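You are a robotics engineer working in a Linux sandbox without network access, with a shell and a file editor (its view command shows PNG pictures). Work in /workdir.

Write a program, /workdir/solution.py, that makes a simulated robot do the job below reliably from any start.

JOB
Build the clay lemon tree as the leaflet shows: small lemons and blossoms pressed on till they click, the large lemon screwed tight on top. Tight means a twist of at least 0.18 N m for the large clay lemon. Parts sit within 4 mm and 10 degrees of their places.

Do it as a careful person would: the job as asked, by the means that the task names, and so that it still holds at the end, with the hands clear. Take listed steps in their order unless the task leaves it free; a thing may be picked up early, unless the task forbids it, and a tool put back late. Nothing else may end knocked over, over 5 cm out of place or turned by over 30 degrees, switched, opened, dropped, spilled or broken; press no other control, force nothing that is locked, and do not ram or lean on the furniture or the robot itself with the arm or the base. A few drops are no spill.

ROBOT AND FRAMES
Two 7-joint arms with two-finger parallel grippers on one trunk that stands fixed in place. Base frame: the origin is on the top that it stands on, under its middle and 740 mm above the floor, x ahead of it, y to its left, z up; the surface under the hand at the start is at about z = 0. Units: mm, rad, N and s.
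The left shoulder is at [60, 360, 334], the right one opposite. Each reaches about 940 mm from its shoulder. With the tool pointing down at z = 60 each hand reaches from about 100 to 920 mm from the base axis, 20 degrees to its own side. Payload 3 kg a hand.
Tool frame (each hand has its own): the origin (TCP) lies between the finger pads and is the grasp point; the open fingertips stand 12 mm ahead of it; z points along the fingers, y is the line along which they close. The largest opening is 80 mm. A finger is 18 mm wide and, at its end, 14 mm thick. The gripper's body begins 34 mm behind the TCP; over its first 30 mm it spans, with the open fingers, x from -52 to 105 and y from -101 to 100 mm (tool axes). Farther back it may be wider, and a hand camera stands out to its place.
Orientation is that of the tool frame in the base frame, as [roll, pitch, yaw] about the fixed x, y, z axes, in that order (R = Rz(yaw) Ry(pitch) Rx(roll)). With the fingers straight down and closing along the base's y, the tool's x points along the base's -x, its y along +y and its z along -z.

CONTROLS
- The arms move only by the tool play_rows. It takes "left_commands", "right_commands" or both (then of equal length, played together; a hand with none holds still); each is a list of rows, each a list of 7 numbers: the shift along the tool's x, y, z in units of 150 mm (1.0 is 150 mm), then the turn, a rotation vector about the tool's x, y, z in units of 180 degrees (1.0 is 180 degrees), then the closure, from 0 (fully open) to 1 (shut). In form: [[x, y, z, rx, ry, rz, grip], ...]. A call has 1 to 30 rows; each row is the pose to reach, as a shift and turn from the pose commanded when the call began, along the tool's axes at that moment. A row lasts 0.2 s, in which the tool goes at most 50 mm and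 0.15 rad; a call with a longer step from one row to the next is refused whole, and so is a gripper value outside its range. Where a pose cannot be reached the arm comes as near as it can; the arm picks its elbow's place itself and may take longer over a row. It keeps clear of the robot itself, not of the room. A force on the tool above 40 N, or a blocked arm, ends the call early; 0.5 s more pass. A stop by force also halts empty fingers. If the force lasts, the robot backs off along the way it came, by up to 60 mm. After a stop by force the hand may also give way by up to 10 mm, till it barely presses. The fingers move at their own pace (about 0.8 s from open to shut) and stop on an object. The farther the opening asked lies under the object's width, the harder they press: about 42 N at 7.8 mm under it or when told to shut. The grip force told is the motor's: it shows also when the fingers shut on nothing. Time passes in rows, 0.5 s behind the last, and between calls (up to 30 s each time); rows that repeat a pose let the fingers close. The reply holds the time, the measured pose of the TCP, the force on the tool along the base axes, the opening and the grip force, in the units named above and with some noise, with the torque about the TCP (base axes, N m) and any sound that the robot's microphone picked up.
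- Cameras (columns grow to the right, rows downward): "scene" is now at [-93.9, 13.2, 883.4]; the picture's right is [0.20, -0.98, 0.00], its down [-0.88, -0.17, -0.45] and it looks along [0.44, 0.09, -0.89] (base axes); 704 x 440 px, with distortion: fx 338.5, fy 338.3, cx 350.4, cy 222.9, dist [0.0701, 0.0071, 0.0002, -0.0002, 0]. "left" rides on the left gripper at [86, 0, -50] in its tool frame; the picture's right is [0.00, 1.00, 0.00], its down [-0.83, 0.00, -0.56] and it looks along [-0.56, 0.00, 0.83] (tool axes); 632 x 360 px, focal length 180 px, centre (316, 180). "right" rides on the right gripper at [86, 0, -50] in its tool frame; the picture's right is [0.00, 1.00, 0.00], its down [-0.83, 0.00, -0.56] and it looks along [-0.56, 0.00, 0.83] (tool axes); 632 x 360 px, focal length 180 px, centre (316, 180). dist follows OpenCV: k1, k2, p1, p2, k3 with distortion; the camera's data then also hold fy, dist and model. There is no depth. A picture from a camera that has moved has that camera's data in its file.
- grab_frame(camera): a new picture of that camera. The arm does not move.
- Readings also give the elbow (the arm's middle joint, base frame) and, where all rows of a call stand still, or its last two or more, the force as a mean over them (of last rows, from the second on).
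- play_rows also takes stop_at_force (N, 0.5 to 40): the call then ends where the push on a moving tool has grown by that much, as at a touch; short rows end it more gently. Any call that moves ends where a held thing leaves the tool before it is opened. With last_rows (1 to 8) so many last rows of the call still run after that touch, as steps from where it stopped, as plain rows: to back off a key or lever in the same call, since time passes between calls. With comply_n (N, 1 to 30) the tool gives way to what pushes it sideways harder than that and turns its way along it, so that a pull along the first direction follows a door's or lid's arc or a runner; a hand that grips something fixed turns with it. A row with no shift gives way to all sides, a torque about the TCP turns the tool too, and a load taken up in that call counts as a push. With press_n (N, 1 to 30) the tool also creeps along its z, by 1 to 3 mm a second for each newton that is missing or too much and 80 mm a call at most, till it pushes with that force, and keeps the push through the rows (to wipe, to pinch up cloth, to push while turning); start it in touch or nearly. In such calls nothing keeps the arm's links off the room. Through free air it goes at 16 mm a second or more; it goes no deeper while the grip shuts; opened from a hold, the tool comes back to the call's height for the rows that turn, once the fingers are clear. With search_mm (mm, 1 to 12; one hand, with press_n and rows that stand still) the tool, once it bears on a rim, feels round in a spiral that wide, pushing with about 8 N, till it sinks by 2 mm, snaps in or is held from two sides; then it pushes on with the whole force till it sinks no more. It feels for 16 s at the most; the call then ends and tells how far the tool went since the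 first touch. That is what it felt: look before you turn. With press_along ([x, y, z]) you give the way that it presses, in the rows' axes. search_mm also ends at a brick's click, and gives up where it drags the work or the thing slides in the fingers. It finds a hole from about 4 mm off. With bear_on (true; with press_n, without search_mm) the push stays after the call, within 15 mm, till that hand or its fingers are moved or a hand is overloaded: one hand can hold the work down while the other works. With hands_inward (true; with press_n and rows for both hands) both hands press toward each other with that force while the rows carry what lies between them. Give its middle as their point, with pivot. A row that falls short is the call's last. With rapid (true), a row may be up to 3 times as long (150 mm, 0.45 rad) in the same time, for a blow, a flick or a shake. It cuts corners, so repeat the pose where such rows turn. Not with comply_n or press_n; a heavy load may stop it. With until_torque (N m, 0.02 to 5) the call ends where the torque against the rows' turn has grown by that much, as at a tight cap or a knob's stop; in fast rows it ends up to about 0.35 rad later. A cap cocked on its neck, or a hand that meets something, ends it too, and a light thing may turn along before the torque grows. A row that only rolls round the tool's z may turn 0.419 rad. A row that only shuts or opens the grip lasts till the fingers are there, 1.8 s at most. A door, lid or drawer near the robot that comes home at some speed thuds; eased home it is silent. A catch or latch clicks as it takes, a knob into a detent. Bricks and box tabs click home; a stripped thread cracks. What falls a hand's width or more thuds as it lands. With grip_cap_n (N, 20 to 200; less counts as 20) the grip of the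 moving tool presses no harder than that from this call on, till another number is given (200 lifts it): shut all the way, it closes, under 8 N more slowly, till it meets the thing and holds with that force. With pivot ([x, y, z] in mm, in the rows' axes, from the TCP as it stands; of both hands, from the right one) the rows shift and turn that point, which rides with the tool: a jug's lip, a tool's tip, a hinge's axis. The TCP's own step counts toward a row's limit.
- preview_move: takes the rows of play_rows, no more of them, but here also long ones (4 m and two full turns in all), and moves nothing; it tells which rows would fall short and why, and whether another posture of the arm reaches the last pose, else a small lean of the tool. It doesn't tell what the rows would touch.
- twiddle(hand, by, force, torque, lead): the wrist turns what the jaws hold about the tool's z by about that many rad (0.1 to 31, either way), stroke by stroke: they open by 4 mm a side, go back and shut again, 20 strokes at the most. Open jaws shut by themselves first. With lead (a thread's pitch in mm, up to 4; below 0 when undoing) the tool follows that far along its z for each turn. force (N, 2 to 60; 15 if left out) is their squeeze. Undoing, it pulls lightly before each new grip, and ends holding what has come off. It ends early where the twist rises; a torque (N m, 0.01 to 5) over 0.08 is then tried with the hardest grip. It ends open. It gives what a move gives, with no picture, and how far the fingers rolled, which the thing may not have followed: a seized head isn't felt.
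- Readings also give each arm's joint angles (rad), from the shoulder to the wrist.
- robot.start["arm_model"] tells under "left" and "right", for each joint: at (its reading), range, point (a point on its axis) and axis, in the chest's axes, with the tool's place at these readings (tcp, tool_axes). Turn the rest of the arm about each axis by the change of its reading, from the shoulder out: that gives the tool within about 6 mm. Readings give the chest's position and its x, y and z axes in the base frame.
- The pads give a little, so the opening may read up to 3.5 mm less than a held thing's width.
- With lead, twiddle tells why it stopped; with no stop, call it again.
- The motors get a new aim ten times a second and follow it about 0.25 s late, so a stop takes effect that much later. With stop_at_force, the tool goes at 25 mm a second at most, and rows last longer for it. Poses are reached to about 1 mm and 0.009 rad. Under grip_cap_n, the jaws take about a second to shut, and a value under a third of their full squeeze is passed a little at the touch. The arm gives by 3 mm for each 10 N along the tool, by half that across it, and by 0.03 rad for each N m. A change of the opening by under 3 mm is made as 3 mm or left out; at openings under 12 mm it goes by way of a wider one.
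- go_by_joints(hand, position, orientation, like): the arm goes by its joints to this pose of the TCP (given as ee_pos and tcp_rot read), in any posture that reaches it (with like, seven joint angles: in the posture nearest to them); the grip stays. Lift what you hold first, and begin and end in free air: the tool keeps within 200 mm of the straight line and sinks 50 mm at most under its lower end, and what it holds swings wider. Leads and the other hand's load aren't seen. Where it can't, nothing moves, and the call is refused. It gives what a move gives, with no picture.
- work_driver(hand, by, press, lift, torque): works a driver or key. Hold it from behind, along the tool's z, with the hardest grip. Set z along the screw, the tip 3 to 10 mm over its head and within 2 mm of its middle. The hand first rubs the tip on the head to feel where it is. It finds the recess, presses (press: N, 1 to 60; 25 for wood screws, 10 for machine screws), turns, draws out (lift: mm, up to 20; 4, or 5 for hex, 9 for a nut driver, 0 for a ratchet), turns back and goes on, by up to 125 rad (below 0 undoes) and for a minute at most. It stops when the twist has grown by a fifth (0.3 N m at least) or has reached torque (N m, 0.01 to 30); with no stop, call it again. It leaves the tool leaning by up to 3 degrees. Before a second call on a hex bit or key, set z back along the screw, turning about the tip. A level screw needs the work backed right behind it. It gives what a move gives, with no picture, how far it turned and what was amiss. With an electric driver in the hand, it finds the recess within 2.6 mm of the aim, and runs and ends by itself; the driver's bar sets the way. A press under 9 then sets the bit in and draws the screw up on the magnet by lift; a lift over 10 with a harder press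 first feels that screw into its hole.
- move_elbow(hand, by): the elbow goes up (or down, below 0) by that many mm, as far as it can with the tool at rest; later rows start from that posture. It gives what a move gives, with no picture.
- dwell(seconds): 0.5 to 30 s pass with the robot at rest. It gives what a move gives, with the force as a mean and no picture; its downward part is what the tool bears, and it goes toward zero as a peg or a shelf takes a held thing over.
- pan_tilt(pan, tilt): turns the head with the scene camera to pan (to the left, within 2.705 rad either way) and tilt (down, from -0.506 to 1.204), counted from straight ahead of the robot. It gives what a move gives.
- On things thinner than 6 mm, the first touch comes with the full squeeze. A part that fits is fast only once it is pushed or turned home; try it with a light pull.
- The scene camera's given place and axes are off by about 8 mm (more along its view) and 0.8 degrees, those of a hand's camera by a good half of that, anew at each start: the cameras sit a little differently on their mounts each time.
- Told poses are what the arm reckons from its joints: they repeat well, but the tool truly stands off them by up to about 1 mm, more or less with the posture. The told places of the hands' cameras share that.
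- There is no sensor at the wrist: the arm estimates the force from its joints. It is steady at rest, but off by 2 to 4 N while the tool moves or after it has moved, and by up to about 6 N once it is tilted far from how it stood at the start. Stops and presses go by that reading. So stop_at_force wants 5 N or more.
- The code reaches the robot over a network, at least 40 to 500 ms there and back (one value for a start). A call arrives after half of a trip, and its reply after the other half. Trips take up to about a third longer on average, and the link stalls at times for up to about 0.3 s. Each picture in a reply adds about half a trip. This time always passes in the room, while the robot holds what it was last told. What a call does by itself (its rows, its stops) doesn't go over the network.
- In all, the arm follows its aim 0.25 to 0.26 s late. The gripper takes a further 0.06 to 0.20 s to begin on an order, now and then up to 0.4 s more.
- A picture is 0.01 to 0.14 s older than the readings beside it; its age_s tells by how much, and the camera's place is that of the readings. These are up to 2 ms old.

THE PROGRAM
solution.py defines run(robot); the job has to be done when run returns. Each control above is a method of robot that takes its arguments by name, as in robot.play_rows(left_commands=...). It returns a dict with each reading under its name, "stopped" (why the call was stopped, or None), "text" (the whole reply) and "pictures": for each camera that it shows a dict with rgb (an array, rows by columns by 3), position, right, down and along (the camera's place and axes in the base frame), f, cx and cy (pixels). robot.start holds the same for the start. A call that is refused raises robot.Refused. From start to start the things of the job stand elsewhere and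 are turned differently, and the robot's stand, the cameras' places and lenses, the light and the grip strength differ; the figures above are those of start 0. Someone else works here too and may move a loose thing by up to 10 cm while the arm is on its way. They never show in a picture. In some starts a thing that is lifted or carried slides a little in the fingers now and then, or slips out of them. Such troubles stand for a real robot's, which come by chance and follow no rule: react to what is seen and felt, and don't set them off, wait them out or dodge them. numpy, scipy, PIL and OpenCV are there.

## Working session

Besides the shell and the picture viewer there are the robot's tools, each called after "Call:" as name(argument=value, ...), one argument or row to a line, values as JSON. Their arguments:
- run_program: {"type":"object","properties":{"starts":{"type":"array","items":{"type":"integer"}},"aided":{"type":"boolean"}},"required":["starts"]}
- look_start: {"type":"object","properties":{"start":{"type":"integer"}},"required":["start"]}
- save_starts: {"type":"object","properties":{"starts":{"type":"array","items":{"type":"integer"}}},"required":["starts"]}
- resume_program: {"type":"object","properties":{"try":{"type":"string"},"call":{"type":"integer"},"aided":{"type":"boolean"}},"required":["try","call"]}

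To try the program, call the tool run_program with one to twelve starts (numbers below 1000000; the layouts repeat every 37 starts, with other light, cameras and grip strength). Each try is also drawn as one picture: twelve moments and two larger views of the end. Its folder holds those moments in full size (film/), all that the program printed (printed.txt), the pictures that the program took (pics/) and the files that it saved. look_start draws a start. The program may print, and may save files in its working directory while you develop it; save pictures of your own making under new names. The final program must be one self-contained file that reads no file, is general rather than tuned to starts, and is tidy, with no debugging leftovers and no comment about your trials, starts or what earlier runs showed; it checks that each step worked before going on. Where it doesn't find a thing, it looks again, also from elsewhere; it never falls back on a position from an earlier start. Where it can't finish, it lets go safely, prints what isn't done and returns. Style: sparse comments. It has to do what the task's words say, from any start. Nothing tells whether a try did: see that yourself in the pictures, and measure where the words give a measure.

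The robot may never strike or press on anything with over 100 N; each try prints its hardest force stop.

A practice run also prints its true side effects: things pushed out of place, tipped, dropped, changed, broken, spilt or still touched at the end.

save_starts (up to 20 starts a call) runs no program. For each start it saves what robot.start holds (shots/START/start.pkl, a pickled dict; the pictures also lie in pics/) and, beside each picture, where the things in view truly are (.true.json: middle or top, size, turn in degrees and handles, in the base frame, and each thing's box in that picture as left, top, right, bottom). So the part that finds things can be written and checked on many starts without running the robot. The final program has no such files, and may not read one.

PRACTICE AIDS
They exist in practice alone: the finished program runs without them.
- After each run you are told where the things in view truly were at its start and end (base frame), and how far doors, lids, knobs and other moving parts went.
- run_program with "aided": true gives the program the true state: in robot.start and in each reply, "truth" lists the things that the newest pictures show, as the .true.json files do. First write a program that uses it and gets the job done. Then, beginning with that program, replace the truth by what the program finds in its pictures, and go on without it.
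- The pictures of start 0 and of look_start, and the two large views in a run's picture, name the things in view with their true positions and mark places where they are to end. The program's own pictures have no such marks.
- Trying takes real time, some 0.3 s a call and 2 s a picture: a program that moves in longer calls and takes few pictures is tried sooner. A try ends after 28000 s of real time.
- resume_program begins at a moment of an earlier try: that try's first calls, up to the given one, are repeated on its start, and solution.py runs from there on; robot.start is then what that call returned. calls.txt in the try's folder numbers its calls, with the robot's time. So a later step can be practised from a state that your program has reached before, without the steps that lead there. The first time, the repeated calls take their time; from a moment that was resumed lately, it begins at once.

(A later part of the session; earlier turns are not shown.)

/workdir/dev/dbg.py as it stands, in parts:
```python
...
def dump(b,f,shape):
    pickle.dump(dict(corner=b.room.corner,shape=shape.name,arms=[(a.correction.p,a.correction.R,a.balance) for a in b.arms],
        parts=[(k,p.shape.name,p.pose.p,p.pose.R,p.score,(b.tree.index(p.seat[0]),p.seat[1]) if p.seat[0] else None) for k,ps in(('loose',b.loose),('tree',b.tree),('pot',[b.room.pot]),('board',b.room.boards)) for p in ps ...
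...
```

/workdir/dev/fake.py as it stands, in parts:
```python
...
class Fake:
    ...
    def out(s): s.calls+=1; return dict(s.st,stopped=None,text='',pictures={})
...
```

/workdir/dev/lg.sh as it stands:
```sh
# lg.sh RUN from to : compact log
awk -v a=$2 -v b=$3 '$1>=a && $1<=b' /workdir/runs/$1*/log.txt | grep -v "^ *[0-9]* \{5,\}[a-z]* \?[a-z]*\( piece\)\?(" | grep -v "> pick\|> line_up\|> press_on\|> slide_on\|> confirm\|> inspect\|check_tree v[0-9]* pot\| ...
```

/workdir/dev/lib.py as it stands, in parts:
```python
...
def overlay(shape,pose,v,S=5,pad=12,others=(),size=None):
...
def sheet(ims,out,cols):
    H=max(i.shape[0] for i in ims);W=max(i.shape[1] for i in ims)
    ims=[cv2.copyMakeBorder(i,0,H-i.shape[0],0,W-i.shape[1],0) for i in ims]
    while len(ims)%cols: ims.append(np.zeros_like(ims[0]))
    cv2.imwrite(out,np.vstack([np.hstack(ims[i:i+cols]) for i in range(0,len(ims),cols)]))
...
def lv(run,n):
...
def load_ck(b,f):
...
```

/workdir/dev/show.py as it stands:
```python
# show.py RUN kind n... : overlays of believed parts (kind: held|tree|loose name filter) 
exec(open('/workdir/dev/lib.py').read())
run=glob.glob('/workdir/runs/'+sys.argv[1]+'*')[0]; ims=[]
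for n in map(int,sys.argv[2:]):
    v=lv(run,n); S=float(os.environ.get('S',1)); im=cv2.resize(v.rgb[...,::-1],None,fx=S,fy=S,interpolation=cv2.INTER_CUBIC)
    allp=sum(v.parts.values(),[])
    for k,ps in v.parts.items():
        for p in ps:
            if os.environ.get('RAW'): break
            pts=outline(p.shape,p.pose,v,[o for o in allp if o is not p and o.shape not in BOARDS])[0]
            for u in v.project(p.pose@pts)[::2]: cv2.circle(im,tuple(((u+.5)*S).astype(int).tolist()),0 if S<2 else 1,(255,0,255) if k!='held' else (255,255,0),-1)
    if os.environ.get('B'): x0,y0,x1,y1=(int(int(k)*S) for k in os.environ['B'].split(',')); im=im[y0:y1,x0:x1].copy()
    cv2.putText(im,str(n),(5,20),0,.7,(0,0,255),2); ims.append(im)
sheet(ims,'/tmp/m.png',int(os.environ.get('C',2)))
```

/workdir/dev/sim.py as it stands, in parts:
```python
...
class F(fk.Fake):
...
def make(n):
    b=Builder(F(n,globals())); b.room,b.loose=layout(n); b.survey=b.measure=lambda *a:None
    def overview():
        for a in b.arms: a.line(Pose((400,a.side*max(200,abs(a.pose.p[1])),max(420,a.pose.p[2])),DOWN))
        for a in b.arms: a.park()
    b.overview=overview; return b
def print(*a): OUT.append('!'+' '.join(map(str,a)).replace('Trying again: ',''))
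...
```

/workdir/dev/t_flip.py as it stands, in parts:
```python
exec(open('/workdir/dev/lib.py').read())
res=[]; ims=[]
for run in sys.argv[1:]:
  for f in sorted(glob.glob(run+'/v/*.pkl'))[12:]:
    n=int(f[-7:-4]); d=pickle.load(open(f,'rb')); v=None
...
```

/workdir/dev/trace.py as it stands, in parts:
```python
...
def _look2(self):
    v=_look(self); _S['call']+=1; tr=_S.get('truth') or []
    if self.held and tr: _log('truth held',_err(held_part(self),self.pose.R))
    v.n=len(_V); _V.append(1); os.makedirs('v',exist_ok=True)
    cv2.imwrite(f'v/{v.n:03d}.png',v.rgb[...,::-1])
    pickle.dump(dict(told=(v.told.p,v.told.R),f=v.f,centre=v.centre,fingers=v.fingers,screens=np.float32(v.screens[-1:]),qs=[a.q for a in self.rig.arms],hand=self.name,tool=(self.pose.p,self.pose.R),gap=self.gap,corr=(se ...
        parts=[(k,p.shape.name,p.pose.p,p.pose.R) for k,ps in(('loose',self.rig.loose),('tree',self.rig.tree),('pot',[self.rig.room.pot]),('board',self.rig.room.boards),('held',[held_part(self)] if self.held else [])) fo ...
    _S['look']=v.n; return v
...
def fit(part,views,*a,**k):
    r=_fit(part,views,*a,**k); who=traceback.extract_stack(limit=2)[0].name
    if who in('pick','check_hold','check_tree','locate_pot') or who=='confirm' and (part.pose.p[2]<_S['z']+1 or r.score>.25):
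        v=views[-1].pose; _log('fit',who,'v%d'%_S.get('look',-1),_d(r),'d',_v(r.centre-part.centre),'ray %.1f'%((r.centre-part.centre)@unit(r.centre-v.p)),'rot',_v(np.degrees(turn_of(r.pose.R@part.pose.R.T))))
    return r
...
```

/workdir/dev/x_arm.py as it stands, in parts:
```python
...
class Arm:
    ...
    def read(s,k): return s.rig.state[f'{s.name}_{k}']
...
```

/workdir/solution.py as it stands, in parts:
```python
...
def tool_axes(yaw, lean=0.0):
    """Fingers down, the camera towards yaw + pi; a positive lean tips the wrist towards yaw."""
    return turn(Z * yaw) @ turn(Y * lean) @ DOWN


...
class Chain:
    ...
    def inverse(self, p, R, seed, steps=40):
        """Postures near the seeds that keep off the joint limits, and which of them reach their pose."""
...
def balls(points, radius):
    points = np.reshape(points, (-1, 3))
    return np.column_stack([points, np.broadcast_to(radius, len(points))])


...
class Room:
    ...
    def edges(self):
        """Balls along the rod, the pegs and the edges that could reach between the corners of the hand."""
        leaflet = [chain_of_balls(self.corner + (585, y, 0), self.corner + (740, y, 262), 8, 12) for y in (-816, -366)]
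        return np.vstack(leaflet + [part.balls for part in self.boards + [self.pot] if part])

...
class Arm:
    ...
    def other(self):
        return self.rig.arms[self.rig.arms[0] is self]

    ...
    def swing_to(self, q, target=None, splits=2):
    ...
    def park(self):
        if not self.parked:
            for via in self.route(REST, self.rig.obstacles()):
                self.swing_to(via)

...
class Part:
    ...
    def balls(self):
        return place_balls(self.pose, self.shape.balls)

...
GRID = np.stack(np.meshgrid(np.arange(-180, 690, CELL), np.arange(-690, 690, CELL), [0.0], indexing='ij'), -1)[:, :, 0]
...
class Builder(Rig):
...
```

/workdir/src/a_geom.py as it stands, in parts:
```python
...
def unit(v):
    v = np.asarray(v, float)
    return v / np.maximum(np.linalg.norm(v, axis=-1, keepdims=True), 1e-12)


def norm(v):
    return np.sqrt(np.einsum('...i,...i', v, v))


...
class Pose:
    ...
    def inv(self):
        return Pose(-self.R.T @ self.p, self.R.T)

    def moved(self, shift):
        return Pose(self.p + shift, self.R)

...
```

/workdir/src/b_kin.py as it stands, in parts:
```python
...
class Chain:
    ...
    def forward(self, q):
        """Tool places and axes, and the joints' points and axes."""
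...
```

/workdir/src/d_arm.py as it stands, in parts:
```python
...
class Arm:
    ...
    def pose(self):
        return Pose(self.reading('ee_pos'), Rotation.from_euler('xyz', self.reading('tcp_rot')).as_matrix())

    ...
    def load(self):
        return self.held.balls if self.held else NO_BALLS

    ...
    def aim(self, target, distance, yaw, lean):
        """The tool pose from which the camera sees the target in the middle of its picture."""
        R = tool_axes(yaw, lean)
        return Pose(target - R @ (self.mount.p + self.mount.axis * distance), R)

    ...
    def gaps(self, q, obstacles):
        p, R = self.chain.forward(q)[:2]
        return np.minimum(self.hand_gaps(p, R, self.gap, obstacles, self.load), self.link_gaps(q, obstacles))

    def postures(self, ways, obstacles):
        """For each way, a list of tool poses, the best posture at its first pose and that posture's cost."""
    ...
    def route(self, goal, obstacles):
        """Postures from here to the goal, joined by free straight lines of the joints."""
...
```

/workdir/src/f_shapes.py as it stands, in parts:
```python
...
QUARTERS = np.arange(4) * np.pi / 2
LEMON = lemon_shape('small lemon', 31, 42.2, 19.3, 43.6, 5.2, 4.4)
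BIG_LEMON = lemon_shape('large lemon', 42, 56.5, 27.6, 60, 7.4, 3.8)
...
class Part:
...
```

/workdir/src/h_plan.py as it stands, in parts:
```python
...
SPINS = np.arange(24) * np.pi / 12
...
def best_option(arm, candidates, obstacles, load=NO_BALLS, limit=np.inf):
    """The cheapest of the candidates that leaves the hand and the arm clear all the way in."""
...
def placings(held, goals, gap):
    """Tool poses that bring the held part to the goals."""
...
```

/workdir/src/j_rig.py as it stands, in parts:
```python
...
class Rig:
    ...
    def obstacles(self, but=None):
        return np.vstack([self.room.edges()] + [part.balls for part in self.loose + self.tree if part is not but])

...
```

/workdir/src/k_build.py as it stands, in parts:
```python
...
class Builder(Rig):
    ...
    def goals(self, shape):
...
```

```bash
cd /workdir; grep -A2 "truth held" runs/026_start3/log.txt | grep -v "^--" | paste - - - | sed 's/ \+/ /g; s/fit check_hold//g; s/ h-\?[0-9]* y-\?[0-9.]*//g; s/small lemon/sl/g; s/ piece//g; s/truth held//; s/([-0-9. ]*) t[0-9]* s/ s/g' | awk -F'\t' '{split($2,a," d "); print $1, a[1], $3}' | sed 's/ \+/ /g' | cut -c1-150; B=200,90,432,330 S=1.6 C=4 python3 dev/show.py 026_start3 24 133 134 150 20 95 15 30
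```

```text
 78 err(0.5 -0.1 0.1) dtilt 1 78 v15 long trunk s0.66 78 v15 long trunk s0.67 d (-0.3 0.1 0.3) ray -0.0 rot (0.3 0.4 -3.1)
 106 err(-0.5 -0.5 -0.1) dtilt 0 106 v20 blossom s0.21 106 v20 blossom s0.47 d (-0.6 -0.9 4.6) ray -4.6 rot (-2.1 -0.2 -0.6)
 134 134 v24 large lemon s0.14 134 v24 large lemon s0.39 d (0.8 -1.4 -2.4) ray 0.8 rot (-8.1 -0.1 -4.4)
 158 err(0.2 0.1 -0.0) dtilt -0 158 v28 large branch s0.60 158 v28 large branch s0.60 d (0.3 0.3 0.3) ray -0.5 rot (0.0 0.1 -0.0)
 189 err(0.3 0.0 -1.0) dtilt -0 189 v33 sl s0.42 189 v33 sl s0.52 d (0.5 -0.2 -0.0) ray -0.4 rot (-0.7 -3.2 -0.5)
 219 219 v38 sl s0.32 219 v38 sl s0.38 d (-0.2 0.3 -0.5) ray 0.4 rot (3.9 -7.1 0.8)
 250 err(0.7 -0.6 -1.3) dtilt 0 250 v43 sl s0.35 250 v43 sl s0.41 d (0.1 0.0 -0.2) ray 0.1 rot (1.2 1.2 -1.6)
 280 err(-0.3 0.2 -1.0) dtilt -0 280 v48 sl s0.25 280 v48 sl s0.35 d (0.2 1.3 -0.1) ray -0.5 rot (-2.6 -9.6 0.2)
 311 err(0.0 -0.3 -0.3) dtilt 0 311 v53 blossom s0.47 311 v53 blossom s0.43 d (2.3 2.7 3.2) ray -4.7 rot (-4.1 3.5 10.8)
 343 err(0.1 -0.2 1.0) dtilt 1 343 v58 blossom s0.43 343 v58 blossom s0.47 d (0.2 0.0 -0.3) ray 0.1 rot (-0.6 2.9 1.4)
 380 err(-0.3 -0.3 0.2) dtilt -1 380 v65 blossom s0.27 380 v65 blossom s0.34 d (-1.5 1.7 0.8) ray -2.3 rot (0.3 -4.7 -1.0)
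 415 err(1.8 0.4 1.3) dtilt 2 415 v70 blossom s0.19 415 v70 blossom s0.49 d (-3.6 0.6 -0.5) ray -2.9 rot (-2.2 -5.1 -1.6)
 446 err(-0.3 -0.4 -0.0) dtilt 1 446 v75 long trunk s0.72 446 v75 long trunk s0.74 d (0.2 0.2 0.0) ray 0.2 rot (0.3 0.2 -3.2)
 533 err(-0.7 -0.2 -1.1) dtilt -0 533 v95 small branch s0.52 533 v95 small branch s0.54 d (0.7 -0.4 1.2) ray -1.0 rot (-0.1 0.6 -0.6)
 562 562 v100 sl s0.48 562 v100 sl s0.68 d (0.6 -1.6 1.0) ray -2.0 rot (1.7 3.8 0.6)
 602 err(-0.1 -0.6 -0.7) dtilt 0 602 v107 sl s0.15 602 v107 sl s0.20 d (-2.4 -0.3 -0.2) ray 2.3 rot (-8.8 -4.4 -0.5)
 632 err(0.5 -0.3 -0.9) dtilt -1 632 v112 sl s0.35 632 v112 sl s0.47 d (1.0 1.9 0.6) ray -2.2 rot (0.9 -0.6 0.7)
 672 err(1.1 0.4 -0.9) dtilt 1 672 v119 sl s0.36 672 v119 sl s0.60 d (0.0 0.0 2.8) ray -2.8 rot (4.0 -1.8 0.5)
 698 err(-0.3 -0.0 -0.7) dtilt 0 698 v123 sl s0.20 698 v123 sl s0.29 d (0.9 0.2 -0.4) ray 0.7 rot (-0.0 0.1 -0.2)
 730 err(0.3 0.6 0.0) dtilt 1 730 v128 short trunk s0.52 730 v128 short trunk s0.61 d (1.4 0.4 -0.9) ray 1.5 rot (0.1 0.0 -0.7)
 762 762 v133 large lemon s0.04 762 v133 large lemon s0.46 d (-0.5 -2.2 3.7) ray -3.0 rot (9.6 -4.0 0.2)
 767 767 v134 large lemon s0.44 767 v134 large lemon s0.53 d (-0.4 1.2 -2.0) ray 1.4 rot (-3.8 7.3 7.5)
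 837 837 v150 large lemon s0.13 837 v150 large lemon s0.24 d (0.6 -0.8 -0.5) ray -1.1 rot (-5.2 -7.8 1.2)
```

View /tmp/m.png

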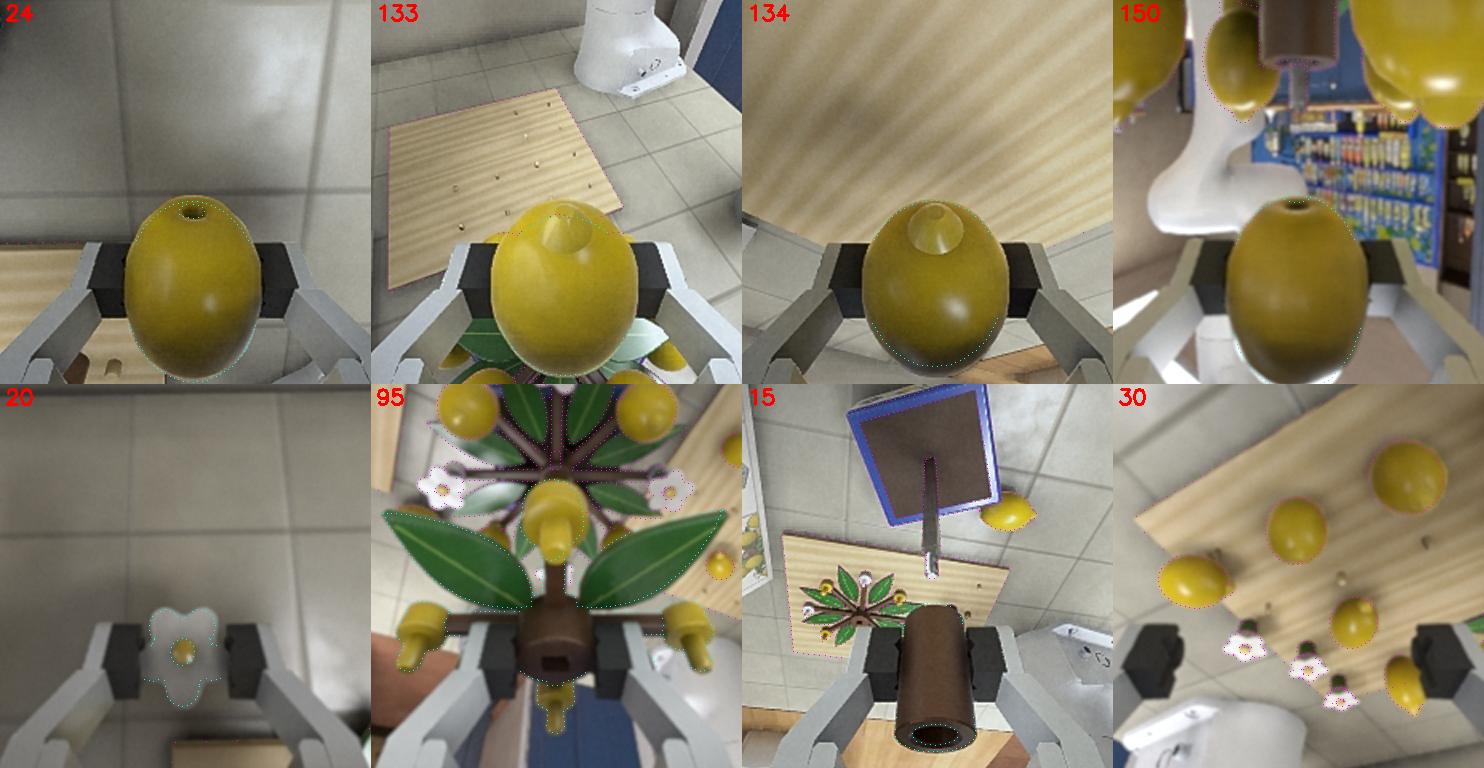

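```bash
cd /workdir; cat > dev/t_hold.py <<'E'
exec(open('/workdir/dev/lib.py').read()); np.set_printoptions(suppress=True,precision=1)
def terr(p,v):
    tr=v.d.get('truth') or []; tr=tr['things'] if isinstance(tr,dict) else tr; c=p.pose@(Z*(10 if p.shape.pegs else p.shape.height/2))
    m=[t for t in tr if norm(c-t['centre'])<15 and t['name'].split()[-1] in p.shape.name]
    return (v.tool.R.T@(m[0]['centre']-c)) if m else np.full(3,np.nan)
rows={}
for run in sys.argv[1:]:
  for f in sorted(glob.glob(run+'/v/*.pkl'))[12:]:
    n=int(f[-7:-4]); d=pickle.load(open(f,'rb'))
    if not any(k[0]=='held' for k in d['parts']): continue
    v=lv(run,n); p=v.parts['held'][0]; ray=unit(p.centre-v.pose.p); up=unit(np.cross(ray,v.tool.R[:,1])); out=[]
    for sh in (0,4,-4):
        q=fit(replace(p,pose=p.pose.moved(v.tool.R[:,2]*sh)),[v],3,0.01,0.03,(7,4,2.5,1.5)); e=q.centre-p.centre; out.append((e@up,e@ray,e@v.tool.R[:,1],q.score))
    t=terr(p,v); rows.setdefault(p.shape.name,[]).append([int(run[6:8]),n,(v.tool.R@t)@up,*out[0],out[1][0]-out[0][0],out[2][0]-out[0][0]])
for k,r in rows.items():
    r=np.array(r); print(k,len(r),'up sd %.2f mean %.2f | ray %.1f sd %.1f | y sd %.2f | score min %.2f'%(r[:,3].std(),r[:,3].mean(),r[:,4].mean(),r[:,4].std(),r[:,5].std(),r[:,6].min()))
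    for x in r:
        if abs(x[3])>1.3 or abs(x[7])>1 or abs(x[8])>1: print('   ',x)
E
python3 dev/t_hold.py runs/02[5-6]*
```

```text
long trunk piece 5 up sd 0.72 mean -0.38 | ray -1.7 sd 2.5 | y sd 0.46 | score min 0.41
    [26.  95.  -0.8 -1.4 -4.5  0.4  0.4  0.   0.8]
large lemon 6 up sd 2.09 mean -0.36 | ray -2.5 sd 3.4 | y sd 0.27 | score min 0.16
    [26.  24.   nan  2.6 -7.6  0.1  0.3 -1.5  1. ]
    [26.  24.   nan -2.2  1.2 -0.1  0.3 -0.   0. ]
    [ 26.  133.    nan  -3.5  -5.4  -0.4   0.4  -0.2  -0.1]
small lemon 32 up sd 0.69 mean -0.02 | ray -0.2 sd 2.2 | y sd 0.56 | score min 0.19
    [25.  26.   0.4 -1.2  5.3  1.8  0.4 -0.   2.6]
    [25.  45.   nan  0.1 -0.5  0.3  0.4 -3.   0. ]
    [26.  28.   2.8  2.8 -0.3 -1.2  0.4 -0.   0. ]
    [26.  48.   1.   0.1  0.7  0.8  0.3 -0.   2.1]
large branch 3 up sd 0.35 mean -0.07 | ray -0.6 sd 0.2 | y sd 0.07 | score min 0.51
blossom 13 up sd 0.52 mean -0.25 | ray -2.3 sd 1.5 | y sd 0.26 | score min 0.36
    [26.  70.  -2.  -1.7 -4.6 -0.3  0.4 -0.   4.8]
small branch 2 up sd 0.21 mean 0.97 | ray -0.9 sd 0.2 | y sd 0.36 | score min 0.50
short trunk piece 1 up sd 0.00 mean -0.07 | ray 1.6 sd 0.0 | y sd 0.00 | score min 0.61
```

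```bash
cd /workdir; cat > /tmp/x.py <<'E'
exec(open('/workdir/dev/lib.py').read())
ims=[]
for n in (23,132,149,24,133,134,150,152):
    v=lv('runs/026_start3',n); p=[p for k in v.parts.values() for p in k if p.shape is BIG_LEMON][0]
    if 'held' not in v.parts: p=fit(p,[v],1,.05,.1,(3,2,1.5))
    ims.append(overlay(p.shape,p.pose,v,size=340))
sheet(ims,'/tmp/m.png',4)
E
python3 /tmp/x.py
```

```text
(no output)
```

View /tmp/m.png

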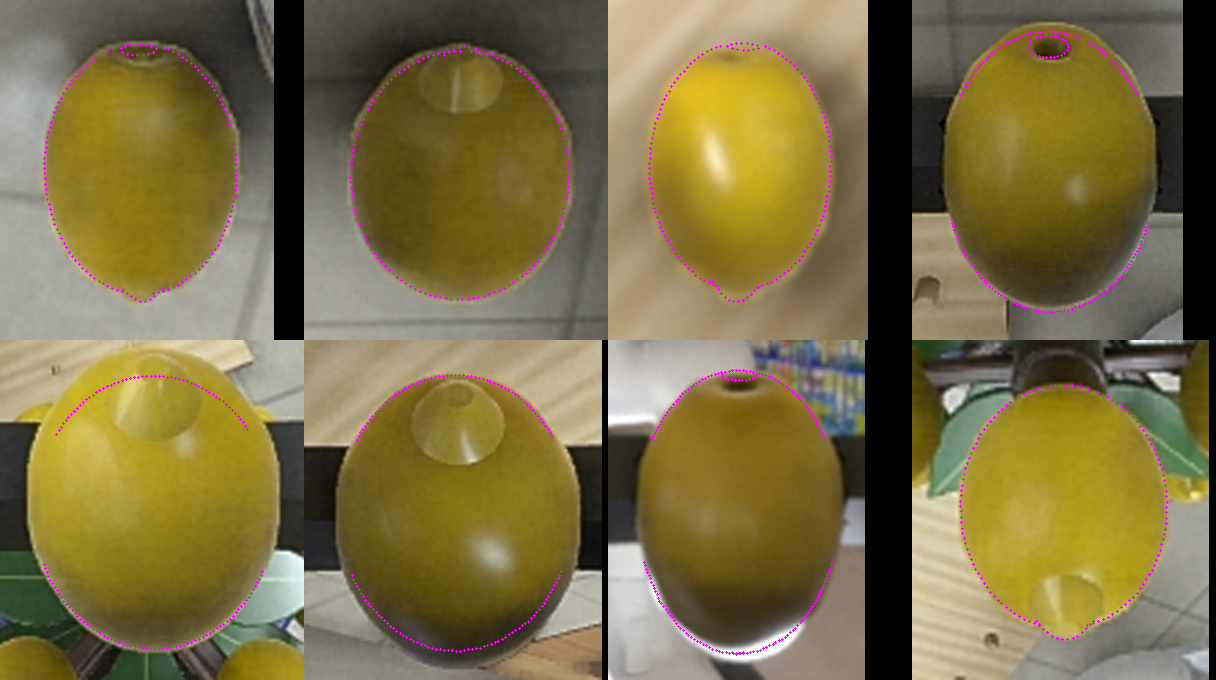

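```bash
cd /workdir; cat > dev/presses.py <<'E'
import re,sys,numpy as np
for run in sys.argv[1:]:
    on=None
    for l in open(run+'/log.txt'):
        if '> add' in l: name=l.split('add')[1].strip()
        if '> press_on' in l or '> slide_on' in l: on=[]
        if on is None: continue
        m=re.search(r'approach opt\[\w+ c[\d.]+ \(([-\d ]+)\).*lean(-?\d+)',l)
        if m: tgt=np.array(m[1].split(),float); on.append(f'|L{m[2]}')
        m=re.search(r'\. play_rows \w (\{.*\}) \(([-\d. ]+)\) F \(([-\d ]+)\)(.*)',l)
        if m and ("'stop_at_force': 10" not in m[1] or 'touch' in l):
            d=np.array(m[2].split(),float)-tgt; o=eval(m[1]); on.append(('S' if 'search_mm' in o else f"p{o['press_n']}" if 'press_n' in o else 'T' if 'touch' in l else 'free')+f':{np.hypot(*d[:2]):.0f},{d[2]:.0f}'+('*' if 'snap' in l else ''))
        if '> confirm' in l or '! add' in l:
            if not any(a in name for a in('trunk','branch')) or len(on)>2: print(run[5:8],run.split('start')[1],name.replace('small lemon','sl'),*on,'FAIL' if '!' in l else '')
            on=None
E
python3 dev/presses.py runs/025* runs/026*
```

```text
025 0 long trunk piece 1 |L45 T:1,77 S:1,-3 
025 0 sl 3 |L0 free:0,-0 p9:0,-5 p13:1,-7* 
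025 0 sl 4 |L-1 T:1,2 p9:1,-6* 
025 0 sl 5 |L-75 free:1,-0 p9:0,-4 p13:0,-6* 
025 0 sl 6 |L-75 free:1,0 p9:1,-3 p13:1,-5* 
025 0 blossom 7 |L1 free:1,1 p9:2,-3 p13:2,-4* 
025 0 blossom 8 |L0 free:1,1 p9:1,-3 p13:1,-5* 
025 0 blossom 9 |L1 free:1,0 p9:1,-4 p13:0,-5* 
026 0 long trunk piece 1 |L-14 T:1,14 S:1,-20 
026 0 sl 3 |L1 free:1,-0 p9:0,-5 p13:0,-7* 
026 0 sl 4 |L-1 T:2,3 p9:1,-6 p13:1,-7* 
026 0 sl 5 |L60 free:2,0 p9:2,-5 p13:2,-7* 
026 0 sl 6 |L-60 FAIL
026 0 sl 6 |L-45 free:2,0 p9:2,-4 p13:2,-7* 
026 0 blossom 7 |L15 free:1,-0 p9:1,-4 p13:1,-6* 
026 0 blossom 8 |L0 free:1,0 p9:2,-4 p13:2,-6* 
026 0 blossom 9 |L0 free:2,0 p9:2,-4* 
026 0 blossom 10 |L-0 free:1,0 p9:2,-5* 
026 0 small branch 12 |L0 T:1,12 S:1,-18 
026 0 sl 13 |L-75 free:0,-1 p9:0,-3* 
026 0 sl 14 |L60 free:0,0 p9:1,-3* 
026 0 sl 15 |L60 T:1,10 p9:1,9 S:14,-11 p13:15,-13 p18:16,-16 p23:17,-17 p27:17,-18 p30:17,-18 |L58 T:6,2 p9:6,1 p13:5,0* 
026 0 sl 16 |L-30 T:1,10 p9:1,8 S:9,-5 p13:11,-6 p18:12,-7 p23:14,-8 p27:14,-8 p30:15,-9 |L-30 |L-30 T:3,12 p9:3,11 S:7,4 |L-30 |L-30 T:0,9 p9:0,9 S:11,-2 p13:12,-3 p18:13,-4 p23:14,-5 p27:14,-4 p30:16,-6 |L-30 T:4,10 p9:4,8 S:3,5 FAIL
026 3 large branch 2 |L0 T:1,13 S:3,-21 
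026 3 sl 3 |L1 free:1,1 p9:1,-6* 
026 3 sl 4 |L1 free:1,0 p9:0,-4 p13:1,-6* 
026 3 sl 5 |L1 free:1,-0 p9:0,-7* 
026 3 sl 6 |L15 free:1,1 p9:1,-5 p13:1,-6* 
026 3 blossom 7 |L0 free:1,0 p9:1,-5* 
026 3 blossom 8 |L-0 free:1,0 p9:1,-3 p13:1,-5* 
026 3 blossom 9 |L0 free:1,1 p9:2,-4 p13:2,-5* 
026 3 blossom 10 |L0 free:4,0 p9:4,-3 p13:4,-4* 
026 3 sl 13 |L0 T:2,6 p9:2,-2 p13:1,-4* 
026 3 sl 14 |L-45 free:2,1 p9:2,-3* 
026 3 sl 15 |L-30 free:1,0 p9:1,-2 p13:1,-4* 
026 3 sl 16 |L90 free:0,1 p9:0,-0 p13:1,-2* 
026 3 large lemon 18 |L74 FAIL
026 3 large lemon 18 |L-61 T:0,7 S:0,-1 
```

```bash
cd /workdir; sh dev/lg.sh 026_start0 638 702 200;  B=180,40,452,330 S=1.4 C=4 python3 dev/show.py 026_start0 111 112 113 114
```

```text
 638 fit tree v111 SB(285.1 52.7 150.3) t2 s0.57 d (-0.1 0.2 -0.0) rot (2.6 -0.1 -0.1)
 638 fit confirm v111 sl(283.2 6.4 160.9) t3 s0.57 d (0.9 -0.5 0.4) rot (-0.3 -1.1 -0.5)
 638 fit confirm v111 sl(282.2 5.9 166.6) t1 s0.59 d (0.3 -1.2 -0.9) rot (0.4 0.1 0.5)
 638 > add sl 15
 643 REFUSED go_by_joints refused: it found no way there; nothing moved
 645 REFUSED go_by_joints refused: it found no way there; nothing moved
 647 REFUSED go_by_joints refused: it found no way there; nothing moved
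 648 approach opt[left c4.7 (379 390 97) z(0.00 0.00 -1.00) g80] FAILED
 648 REFUSED go_by_joints refused: it found no way there; nothing moved
 650 REFUSED go_by_joints refused: it found no way there; nothing moved
 652 REFUSED go_by_joints refused: it found no way there; nothing moved
 653 approach opt[left c4.5 (379 391 97) z(0.00 0.00 -1.00) g80] FAILED
 653 REFUSED go_by_joints refused: it found no way there; nothing moved
 654 REFUSED go_by_joints refused: it found no way there; nothing moved
 656 REFUSED go_by_joints refused: it found no way there; nothing moved
 657 approach opt[left c4.5 (379 389 97) z(0.00 0.00 -1.00) g80] FAILED
 657 REFUSED go_by_joints refused: it found no way there; nothing moved
 658 REFUSED go_by_joints refused: it found no way there; nothing moved
 660 REFUSED go_by_joints refused: it found no way there; nothing moved
 661 approach opt[left c4.8 (380 389 97) z(0.00 0.00 -1.00) g80] FAILED
 661 < inspect v112 sl(396.0 401.4 22.8) t85 s0.77 
 667 approach opt[right c4.6 (378 389 30) z(0.34 0.24 -0.91) g47 lean60] 
 669 fit pick v113 sl(396.4 401.1 23.3) t85 s0.39 d (0.3 -0.4 0.4) rot (-0.0 -0.4 0.1)
 670 . r {saf: 8} (378.6 388.5 29.0) F (0 -1 1) gap 47.5
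 671 . r {grip_cap_n: 35} (378.6 388.4 28.9) F (-0 -1 1) gap 29.8
 675 approach opt[right c0.4 (335 53 181) z(-0.64 -0.61 -0.47) g39 lean60] 
 677 truth held 
 677 fit hold v114 sl(330.5 50.2 204.6) t3 s0.19 d (-0.2 -0.2 0.0) rot (0.1 -0.1 -0.0)
 677 fit hold v114 sl(330.3 48.6 209.2) t4 s0.59 d (0.1 -1.0 4.6) rot (-2.2 1.1 0.4)
 677 fit tree v114 SB(285.2 52.4 150.3) t2 s0.52 d (-0.1 -0.3 -0.0) rot (0.3 -0.5 0.3)
 679 . r {saf: 6} (335.7 53.8 190.7) F (-0 1 1) gap 29.7 touch
 680 . r {press_n: 9} (335.6 53.7 189.9) F (1 1 9) gap 29.7
 681 . r {press_n: 9, search_mm: 4} (342.6 64.6 169.9) F (-1 3 3) gap 29.7 went: [7.2, 10.9, -20.0] it sank and bears again, or is held from two sides
 682 . r {press_n: 13} (343.0 65.8 168.1) F (-2 5 12) gap 29.7
 683 . r {press_n: 18} (343.9 66.8 164.5) F (0 7 16) gap 30.0
 684 . r {press_n: 23} (343.8 67.0 163.8) F (-0 8 22) gap 30.0
 685 . r {press_n: 27} (343.9 67.7 162.9) F (-1 7 25) gap 30.0
 686 . r {press_n: 30} (343.9 67.8 162.6) F (-1 8 28) gap 30.0
 691 approach opt[right c0.2 (334 54 177) z(-0.63 -0.59 -0.50) g39 lean58] 
 693 truth held 
 693 fit hold v115 sl(331.4 50.3 204.3) t3 s0.45 d (0.2 0.4 -0.1) rot (-0.1 0.0 0.0)
 693 fit hold v115 sl(330.5 51.9 202.5) t5 s0.59 d (-0.1 0.9 -1.9) rot (2.9 1.4 -0.3)
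 693 fit tree v115 SB(285.1 52.2 150.3) t1 s0.56 d (-0.0 -0.1 -0.0) rot (0.0 0.4 -8.1)
 695 . r {saf: 6} (334.1 48.0 179.0) F (-0 3 4) gap 30.0 touch
 696 . r {press_n: 9} (334.0 48.1 178.2) F (0 4 8) gap 30.0
 697 . r {press_n: 13} (334.4 48.8 177.0) F (1 3 14) gap 30.0 heard: snap
 702 fit tree v116 SB(284.4 52.5 150.3) t0 s0.45 d (-0.6 0.0 0.0) rot (1.4 0.7 5.9)
 702 fit confirm v116 sl(330.6 47.8 160.1) t1 s0.69 d (0.2 -0.4 0.9) rot (0.6 -0.6 -0.9)
 702 fit confirm v116 sl(329.8 47.3 164.1) t2 s0.58 d (0.2 -0.4 -2.1) rot (-0.8 1.9 0.3)
 702 > add sl 16
```

```bash
cd /workdir; cat > /tmp/x.py <<'E'
__name__='x'; exec(open('/workdir/dev/sim.py').read()); del print
np.set_printoptions(suppress=True,precision=2)
b=make(0); b.overview(); load_ck(b,'runs/026_start0/ck15.pkl'); a=b.arms[0]; print(a.chain.low,a.chain.high)
v=lv('runs/026_start0',112); print(v.d['hand'],v.tool.p,v.d['qs'])
for yaw in SPINS:
    t=a.aim(np.array([396,401,23.])+(0,0,0),150,yaw,0)
    if norm(t.p-(379,390,97))<25: print(t.p,a.postures([[t]],b.obstacles()))
for n in (51,52): v=lv('runs/026_start0',n); print(v.d['qs'])
load_ck(b,'runs/026_start0/ck6.pkl'); a=b.arms[1]; p=min(b.loose,key=lambda p:norm(p.centre-(360,-364,15)))
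v=lv('runs/026_start0',51); a.rig.state['right_joint angles']=list(v.d['qs'][1]); p.pose=min(v.parts['loose'],key=lambda p:norm(p.centre-(360,-364,15))).pose
a.held=Part(LEMON,v.tool.moved(-50*Z).inv()@p.pose); b.loose.remove(p); a.rig.state['right_finger_gap']=30
o=best_option(a,placings(a.held,b.goals(LEMON),39),b.obstacles(),a.load); print(o.tool.p,o.q,o.cost); w=a.route(o.q,b.obstacles()); print(w)
for k in np.linspace(0,1,9):
    q=a.q+(w[0]-a.q)*k; P,R=a.chain.forward(q)[:2]; print(k,q,P[0].round(),R[0][:,2],a.gaps(q[None],b.obstacles()))
E
python3 /tmp/x.py
```

```text
[-2.86 -1.73 -2.86  0.1  -2.86 -0.58 -3.65] [2.86 1.73 2.86 3.04 2.86 3.12 2.08]
left [413.4 390.8  89.7] [array([ 0.14,  0.16, -0.21,  2.57,  0.01,  0.85, -0.08]), array([ 0.01, -0.7 , -0.  ,  1.85, -0.  ,  1.95, -0.4 ])]
[397.74 401.36  96.73] (array([[-1.5 , -0.64,  1.66,  2.8 ,  1.22,  0.69, -0.95]]), array([3.15]))
[397.59 401.8   96.73] (array([[-1.5 , -0.71,  1.66,  2.79,  1.27,  0.75, -0.71]]), array([3.09]))
[397.33 402.18  96.73] (array([[-1.49, -0.77,  1.66,  2.79,  1.31,  0.8 , -0.47]]), array([3.05]))
[396.98 402.49  96.73] (array([[-1.48, -0.83,  1.66,  2.79,  1.34,  0.86, -0.22]]), array([3.02]))
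[396.56 402.69  96.73] (array([[-1.52, -0.43,  1.65,  2.83,  1.03,  0.51,  0.21]]), array([3.46]))
[396.1  402.78  96.73] (array([[-1.51, -0.5 ,  1.65,  2.82,  1.1 ,  0.56,  0.43]]), array([3.37]))
[395.64 402.74  96.73] (array([[-1.51, -0.56,  1.66,  2.81,  1.16,  0.62,  0.65]]), array([3.31]))
[395.2  402.59  96.73] (array([[-1.5 , -0.63,  1.66,  2.81,  1.22,  0.68,  0.88]]), array([3.25]))
[394.82 402.33  96.73] (array([[-1.49, -0.7 ,  1.66,  2.8 ,  1.26,  0.73,  1.12]]), array([3.21]))
[394.51 401.98  96.73] (array([[ 1.23, -0.81, -1.66,  2.8 , -1.34,  0.84, -3.17]]), array([3.16]))
[394.31 401.56  96.73] (array([[-1.47, -0.82,  1.66,  2.8 ,  1.34,  0.85,  1.61]]), array([3.16]))
[394.22 401.1   96.73] (array([[ 1.24, -0.69, -1.66,  2.81, -1.26,  0.73, -2.68]]), array([3.25]))
[394.26 400.64  96.73] (array([[ 1.25, -0.62, -1.65,  2.81, -1.21,  0.67, -2.44]]), array([3.3]))
[394.41 400.2   96.73] (array([[ 1.25, -0.56, -1.65,  2.82, -1.16,  0.61, -2.21]]), array([3.37]))
[394.67 399.82  96.73] (array([[ 1.26, -0.49, -1.64,  2.83, -1.1 ,  0.56, -1.98]]), array([3.44]))
[395.02 399.51  96.73] (array([[ 1.27, -0.43, -1.64,  2.84, -1.03,  0.5 , -1.76]]), array([3.53]))
[395.44 399.31  96.73] (array([[ 1.23, -0.82, -1.66,  2.79, -1.34,  0.85, -1.33]]), array([3.09]))
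[395.9  399.22  96.73] (array([[ 1.24, -0.76, -1.66,  2.8 , -1.3 ,  0.79, -1.08]]), array([3.11]))
[396.36 399.26  96.73] (array([[ 1.25, -0.7 , -1.66,  2.8 , -1.26,  0.74, -0.84]]), array([3.14]))
[396.8  399.41  96.73] (array([[ 1.26, -0.63, -1.66,  2.8 , -1.22,  0.68, -0.6 ]]), array([3.19]))
[397.18 399.67  96.73] (array([[ 1.27, -0.57, -1.66,  2.81, -1.16,  0.62, -0.37]]), array([3.25]))
[397.49 400.02  96.73] (array([[ 1.27, -0.5 , -1.66,  2.82, -1.1 ,  0.56, -0.15]]), array([3.32]))
[397.69 400.44  96.73] (array([[-1.51, -0.51,  1.66,  2.81,  1.11,  0.58, -1.41]]), array([3.32]))
[397.78 400.9   96.73] (array([[-1.51, -0.58,  1.66,  2.81,  1.17,  0.63, -1.18]]), array([3.22]))
[array([ 0.01, -0.7 , -0.01,  1.85, -0.  ,  1.95, -0.4 ]), array([-1.76, -0.68,  1.84,  2.65,  0.93,  1.09, -0.74])]
[array([ 0.01, -0.7 , -0.01,  1.85, -0.  ,  1.95, -0.4 ]), array([ 1.2 ,  0.99, -0.05,  1.39, -0.22,  0.23, -2.52])]
[231.13 112.66 126.99] [ 0.57  1.21  1.16  1.35 -0.76  2.32 -2.72] 2.5328559025779858
[array([ 0.57,  1.21,  1.16,  1.35, -0.76,  2.32, -2.72])]
0.0 [-1.76 -0.68  1.84  2.65  0.93  1.09 -0.74] [ 365. -371.   71.] [-0.41  0.15 -0.9 ] [45.35]
0.125 [-1.47 -0.44  1.75  2.48  0.72  1.25 -0.99] [ 395. -223.  138.] [-0.5   0.15 -0.86] [73.59]
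0.25 [-1.18 -0.21  1.67  2.32  0.51  1.4  -1.23] [ 374. -112.  220.] [-0.57  0.05 -0.82] [77.06]
0.375 [-0.89  0.03  1.58  2.16  0.3   1.55 -1.48] [339. -47. 293.] [-0.6  -0.09 -0.8 ] [67.49]
0.5 [-0.6   0.26  1.5   2.    0.08  1.71 -1.73] [314. -12. 342.] [-0.57 -0.24 -0.78] [53.42]
0.625 [-0.31  0.5   1.41  1.83 -0.13  1.86 -1.98] [305.  15. 353.] [-0.52 -0.4  -0.76] [44.34]
0.75 [-0.02  0.74  1.33  1.67 -0.34  2.01 -2.22] [298.  48. 325.] [-0.42 -0.56 -0.71] [41.01]
0.875 [ 0.28  0.97  1.25  1.51 -0.55  2.17 -2.47] [277.  86. 261.] [-0.29 -0.73 -0.62] [43.19]
1.0 [ 0.57  1.21  1.16  1.35 -0.76  2.32 -2.72] [231. 113. 172.] [-0.08 -0.88 -0.47] [31.84]
```

```bash
cd /workdir; cat > dev/x_refuse.py <<'E'

def run(robot):
    import pickle
    b=Builder(robot); b.overview(); rnd=np.random.default_rng(0); out=[]
    grid=GRID[::20,::20].reshape(-1,3); grid=grid[(grid[:,0]>-50)&(grid[:,0]<560)&(np.abs(grid[:,1])<520)]
    obs=np.vstack([b.room.edges(),balls(grid+Z*20,45),balls(b.room.pot.pose.p+Z*170,50)]); b.obstacles=lambda but=None:obs
    for arm in b.arms:
        arm.other.park(); n=0
        while n<260:
            p=np.array([rnd.uniform(100,480),rnd.uniform(-420,420),rnd.uniform(95,330)]); R=tool_axes(rnd.uniform(0,6.3),rnd.uniform(-1.2,1.2)*(rnd.random()<.7))
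            s=rnd.choice([-1.5,-.7,0,.7,1.5]); br=-arm.side*np.arctan2(*(p-arm.shoulder)[1::-1])
            q,ok=arm.chain.inverse(p[None],R[None],[(br+s,-.3,-s*.8,2.3,0,1.1,rnd.choice([-2.7,-.8,1.1]))]); q=q[0]
            if not ok[0] or arm.gaps(q[None],obs)[0]<14: continue
            q0=arm.q; line=np.linspace(q0,q,40)
            if arm.gaps(line,obs).min()<13: continue
            for t in np.linspace(q0,q,int(np.abs(q-q0).max()/.9)+2)[1:]:
                before=arm.q; n+=1
                try: arm.swing_to(t,None,0); out.append((arm.name,before,t,arm.q,0))
                except NoWay as e: out.append((arm.name,before,t,arm.q,1)); break
        pickle.dump(out,open('out.pkl','wb'))
    print(len(out),sum(o[4] for o in out))
E
cat src/*.py dev/x_refuse.py > solution.py
```

```text
(no output)
```

Call:
run_program(
  starts=[0],
  aided=true,
)

```text
start 0: the program ran to its end; ended at 1019 s after 531 calls; force stops 0; side effects: none; picture: runs/027_start0/film.png
truly, at the start (base frame, mm): majolica pot middle [284.0, 52.0, 100.0], turned -4.0 degrees; long trunk piece middle [240.0, 380.0, 27.0], turned -177.0 degrees; long trunk piece middle [242.0, 459.0, 18.0], turned 31.0 degrees; short trunk piece middle [216.0, 274.0, 18.0], turned -90.0 degrees; large leafy branch middle [368.0, 303.0, 19.0], turned -90.0 degrees; small leafy branch middle [476.0, -289.0, 19.0], turned 84.0 degrees; small clay lemon middle [354.0, -109.0, 25.0], turned -120.0 degrees; small clay lemon middle [363.0, -268.0, 25.0], turned -103.0 degrees; small clay lemon middle [270.0, -236.0, 31.0], turned -90.0 degrees; small clay lemon middle [265.0, -311.0, 25.0], turned -11.0 degrees; white clay blossom middle [437.0, -50.0, 10.0], turned -34.0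 degrees; white clay blossom middle [220.0, -129.0, 20.0], turned 83.0 degrees; white clay blossom middle [212.0, -236.0, 20.0], turned -90.0 degrees; white clay blossom middle [212.0, -294.0, 20.0], turned -90.0 degrees; small clay lemon middle [194.0, -51.0, 15.0], turned 115.0 degrees; small clay lemon middle [343.0, -212.0, 25.0], turned -145.0 degrees
truly, at the end (base frame, mm): majolica pot middle [284.0, 52.0, 100.0], turned -4.0 degrees; long trunk piece middle [240.0, 380.0, 27.0], turned -177.0 degrees; long trunk piece middle [242.0, 459.0, 18.0], turned 31.0 degrees; short trunk piece middle [216.0, 274.0, 18.0], turned -90.0 degrees; large leafy branch middle [368.0, 303.0, 19.0], turned -90.0 degrees; small leafy branch middle [476.0, -289.0, 19.0], turned 84.0 degrees; small clay lemon middle [354.0, -109.0, 25.0], turned -120.0 degrees; small clay lemon middle [363.0, -268.0, 25.0], turned -103.0 degrees; small clay lemon middle [270.0, -236.0, 31.0], turned -90.0 degrees; small clay lemon middle [265.0, -311.0, 25.0], turned -11.0 degrees; white clay blossom middle [437.0, -50.0, 10.0], turned -34.0 degrees; white clay blossom middle [220.0, -129.0, 20.0], turned 83.0 degrees; white clay blossom middle [212.0, -236.0, 20.0], turned -90.0 degrees; white clay blossom middle [212.0, -294.0, 20.0], turned -90.0 degrees; small clay lemon middle [194.0, -51.0, 15.0], turned 115.0 degrees; small clay lemon middle [343.0, -212.0, 25.0], turned -145.0 degrees
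522 3
```

```bash
cd /workdir; cat > /tmp/x.py <<'E'
__name__='x'; exec(open('/workdir/dev/sim.py').read()); del print
np.set_printoptions(suppress=True,precision=2,linewidth=200)
b=make(0); out=pickle.load(open('runs/027_start0/out.pkl','rb')); A={a.name:a for a in b.arms}
for h,q0,t,q1,r in out:
    a=A[h]; P,R,pts,ax=a.chain.forward(np.array([q0,t]))
    if r: print(h,q0,t,P[0].round(),P[1].round(),R[1][:,2],'elbow',pts[1,3].round(),'wrist',pts[1,5].round())
d=np.array([np.abs(o[2]-o[3]).max() for o in out if not o[4]]); print(np.percentile(d,[50,90,99,100]))
for o in out:
    if not o[4] and np.abs(o[2]-o[3]).max()>.45: print('dev',o[0],o[2],o[3])
Q=np.array([o[2] for o in out if not o[4]]); print(Q.min(0),Q.max(0))
for ref in ([-0.6,0.26,1.5,2.,0.08,1.71,-1.73],[-1.5,-0.64,1.66,2.8,1.22,0.69,-0.95]):
    k=np.argsort(np.abs(Q-ref)[:,:4].max(1))[:3]; print(ref,Q[k])
E
python3 /tmp/x.py
```

```text
left [ 0.9  -0.89 -1.1   2.84 -0.92  0.42 -2.39] [ 0.84 -1.11 -1.41  2.93 -1.21  0.3  -3.26] [475. 326. 300.] [454. 361. 283.] [ 0.6  -0.46 -0.65] elbow [-64. 621. 486.] wrist [277. 481. 352.]
left [ 0.5  -0.49 -0.78  2.87 -0.58  0.68 -1.89] [ 1.13 -0.66 -1.46  2.92 -1.2   0.71 -1.81] [403. 420. 192.] [364. 359. 112.] [-0.  0. -1.] elbow [ 55. 563. 590.] wrist [302. 422. 319.]
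right [ 0.6  -0.12  0.41  2.35  0.    0.48 -1.74] [ 0.16 -0.61  1.02  2.95 -0.62 -0.08 -1.78] [363. 118. 333.] [244.   9. 227.] [ 0.58  0.34 -0.74] elbow [ -94. -314.  619.] wrist [ 155. -142.  368.]
[0.02 0.07 0.2  0.32]
[-1.29 -1.62 -1.55  0.46 -1.75  0.09 -3.52] [2.58 1.25 2.11 2.97 2.63 2.22 1.99]
[-0.6, 0.26, 1.5, 2.0, 0.08, 1.71, -1.73] [[-0.48  0.14  1.54  1.93  0.12  1.48  0.19]
 [-0.41  0.28  1.28  2.02  0.16  0.98  1.64]
 [-0.55  0.26  1.48  2.24 -0.13  1.3  -0.12]]
[-1.5, -0.64, 1.66, 2.8, 1.22, 0.69, -0.95] [[-1.15 -0.54  1.36  2.97  1.11  0.6  -2.34]
 [-1.14 -0.61  1.29  2.77  1.12  0.72  1.89]
 [-1.29 -0.19  1.81  2.59 -0.05  0.72 -0.77]]
```

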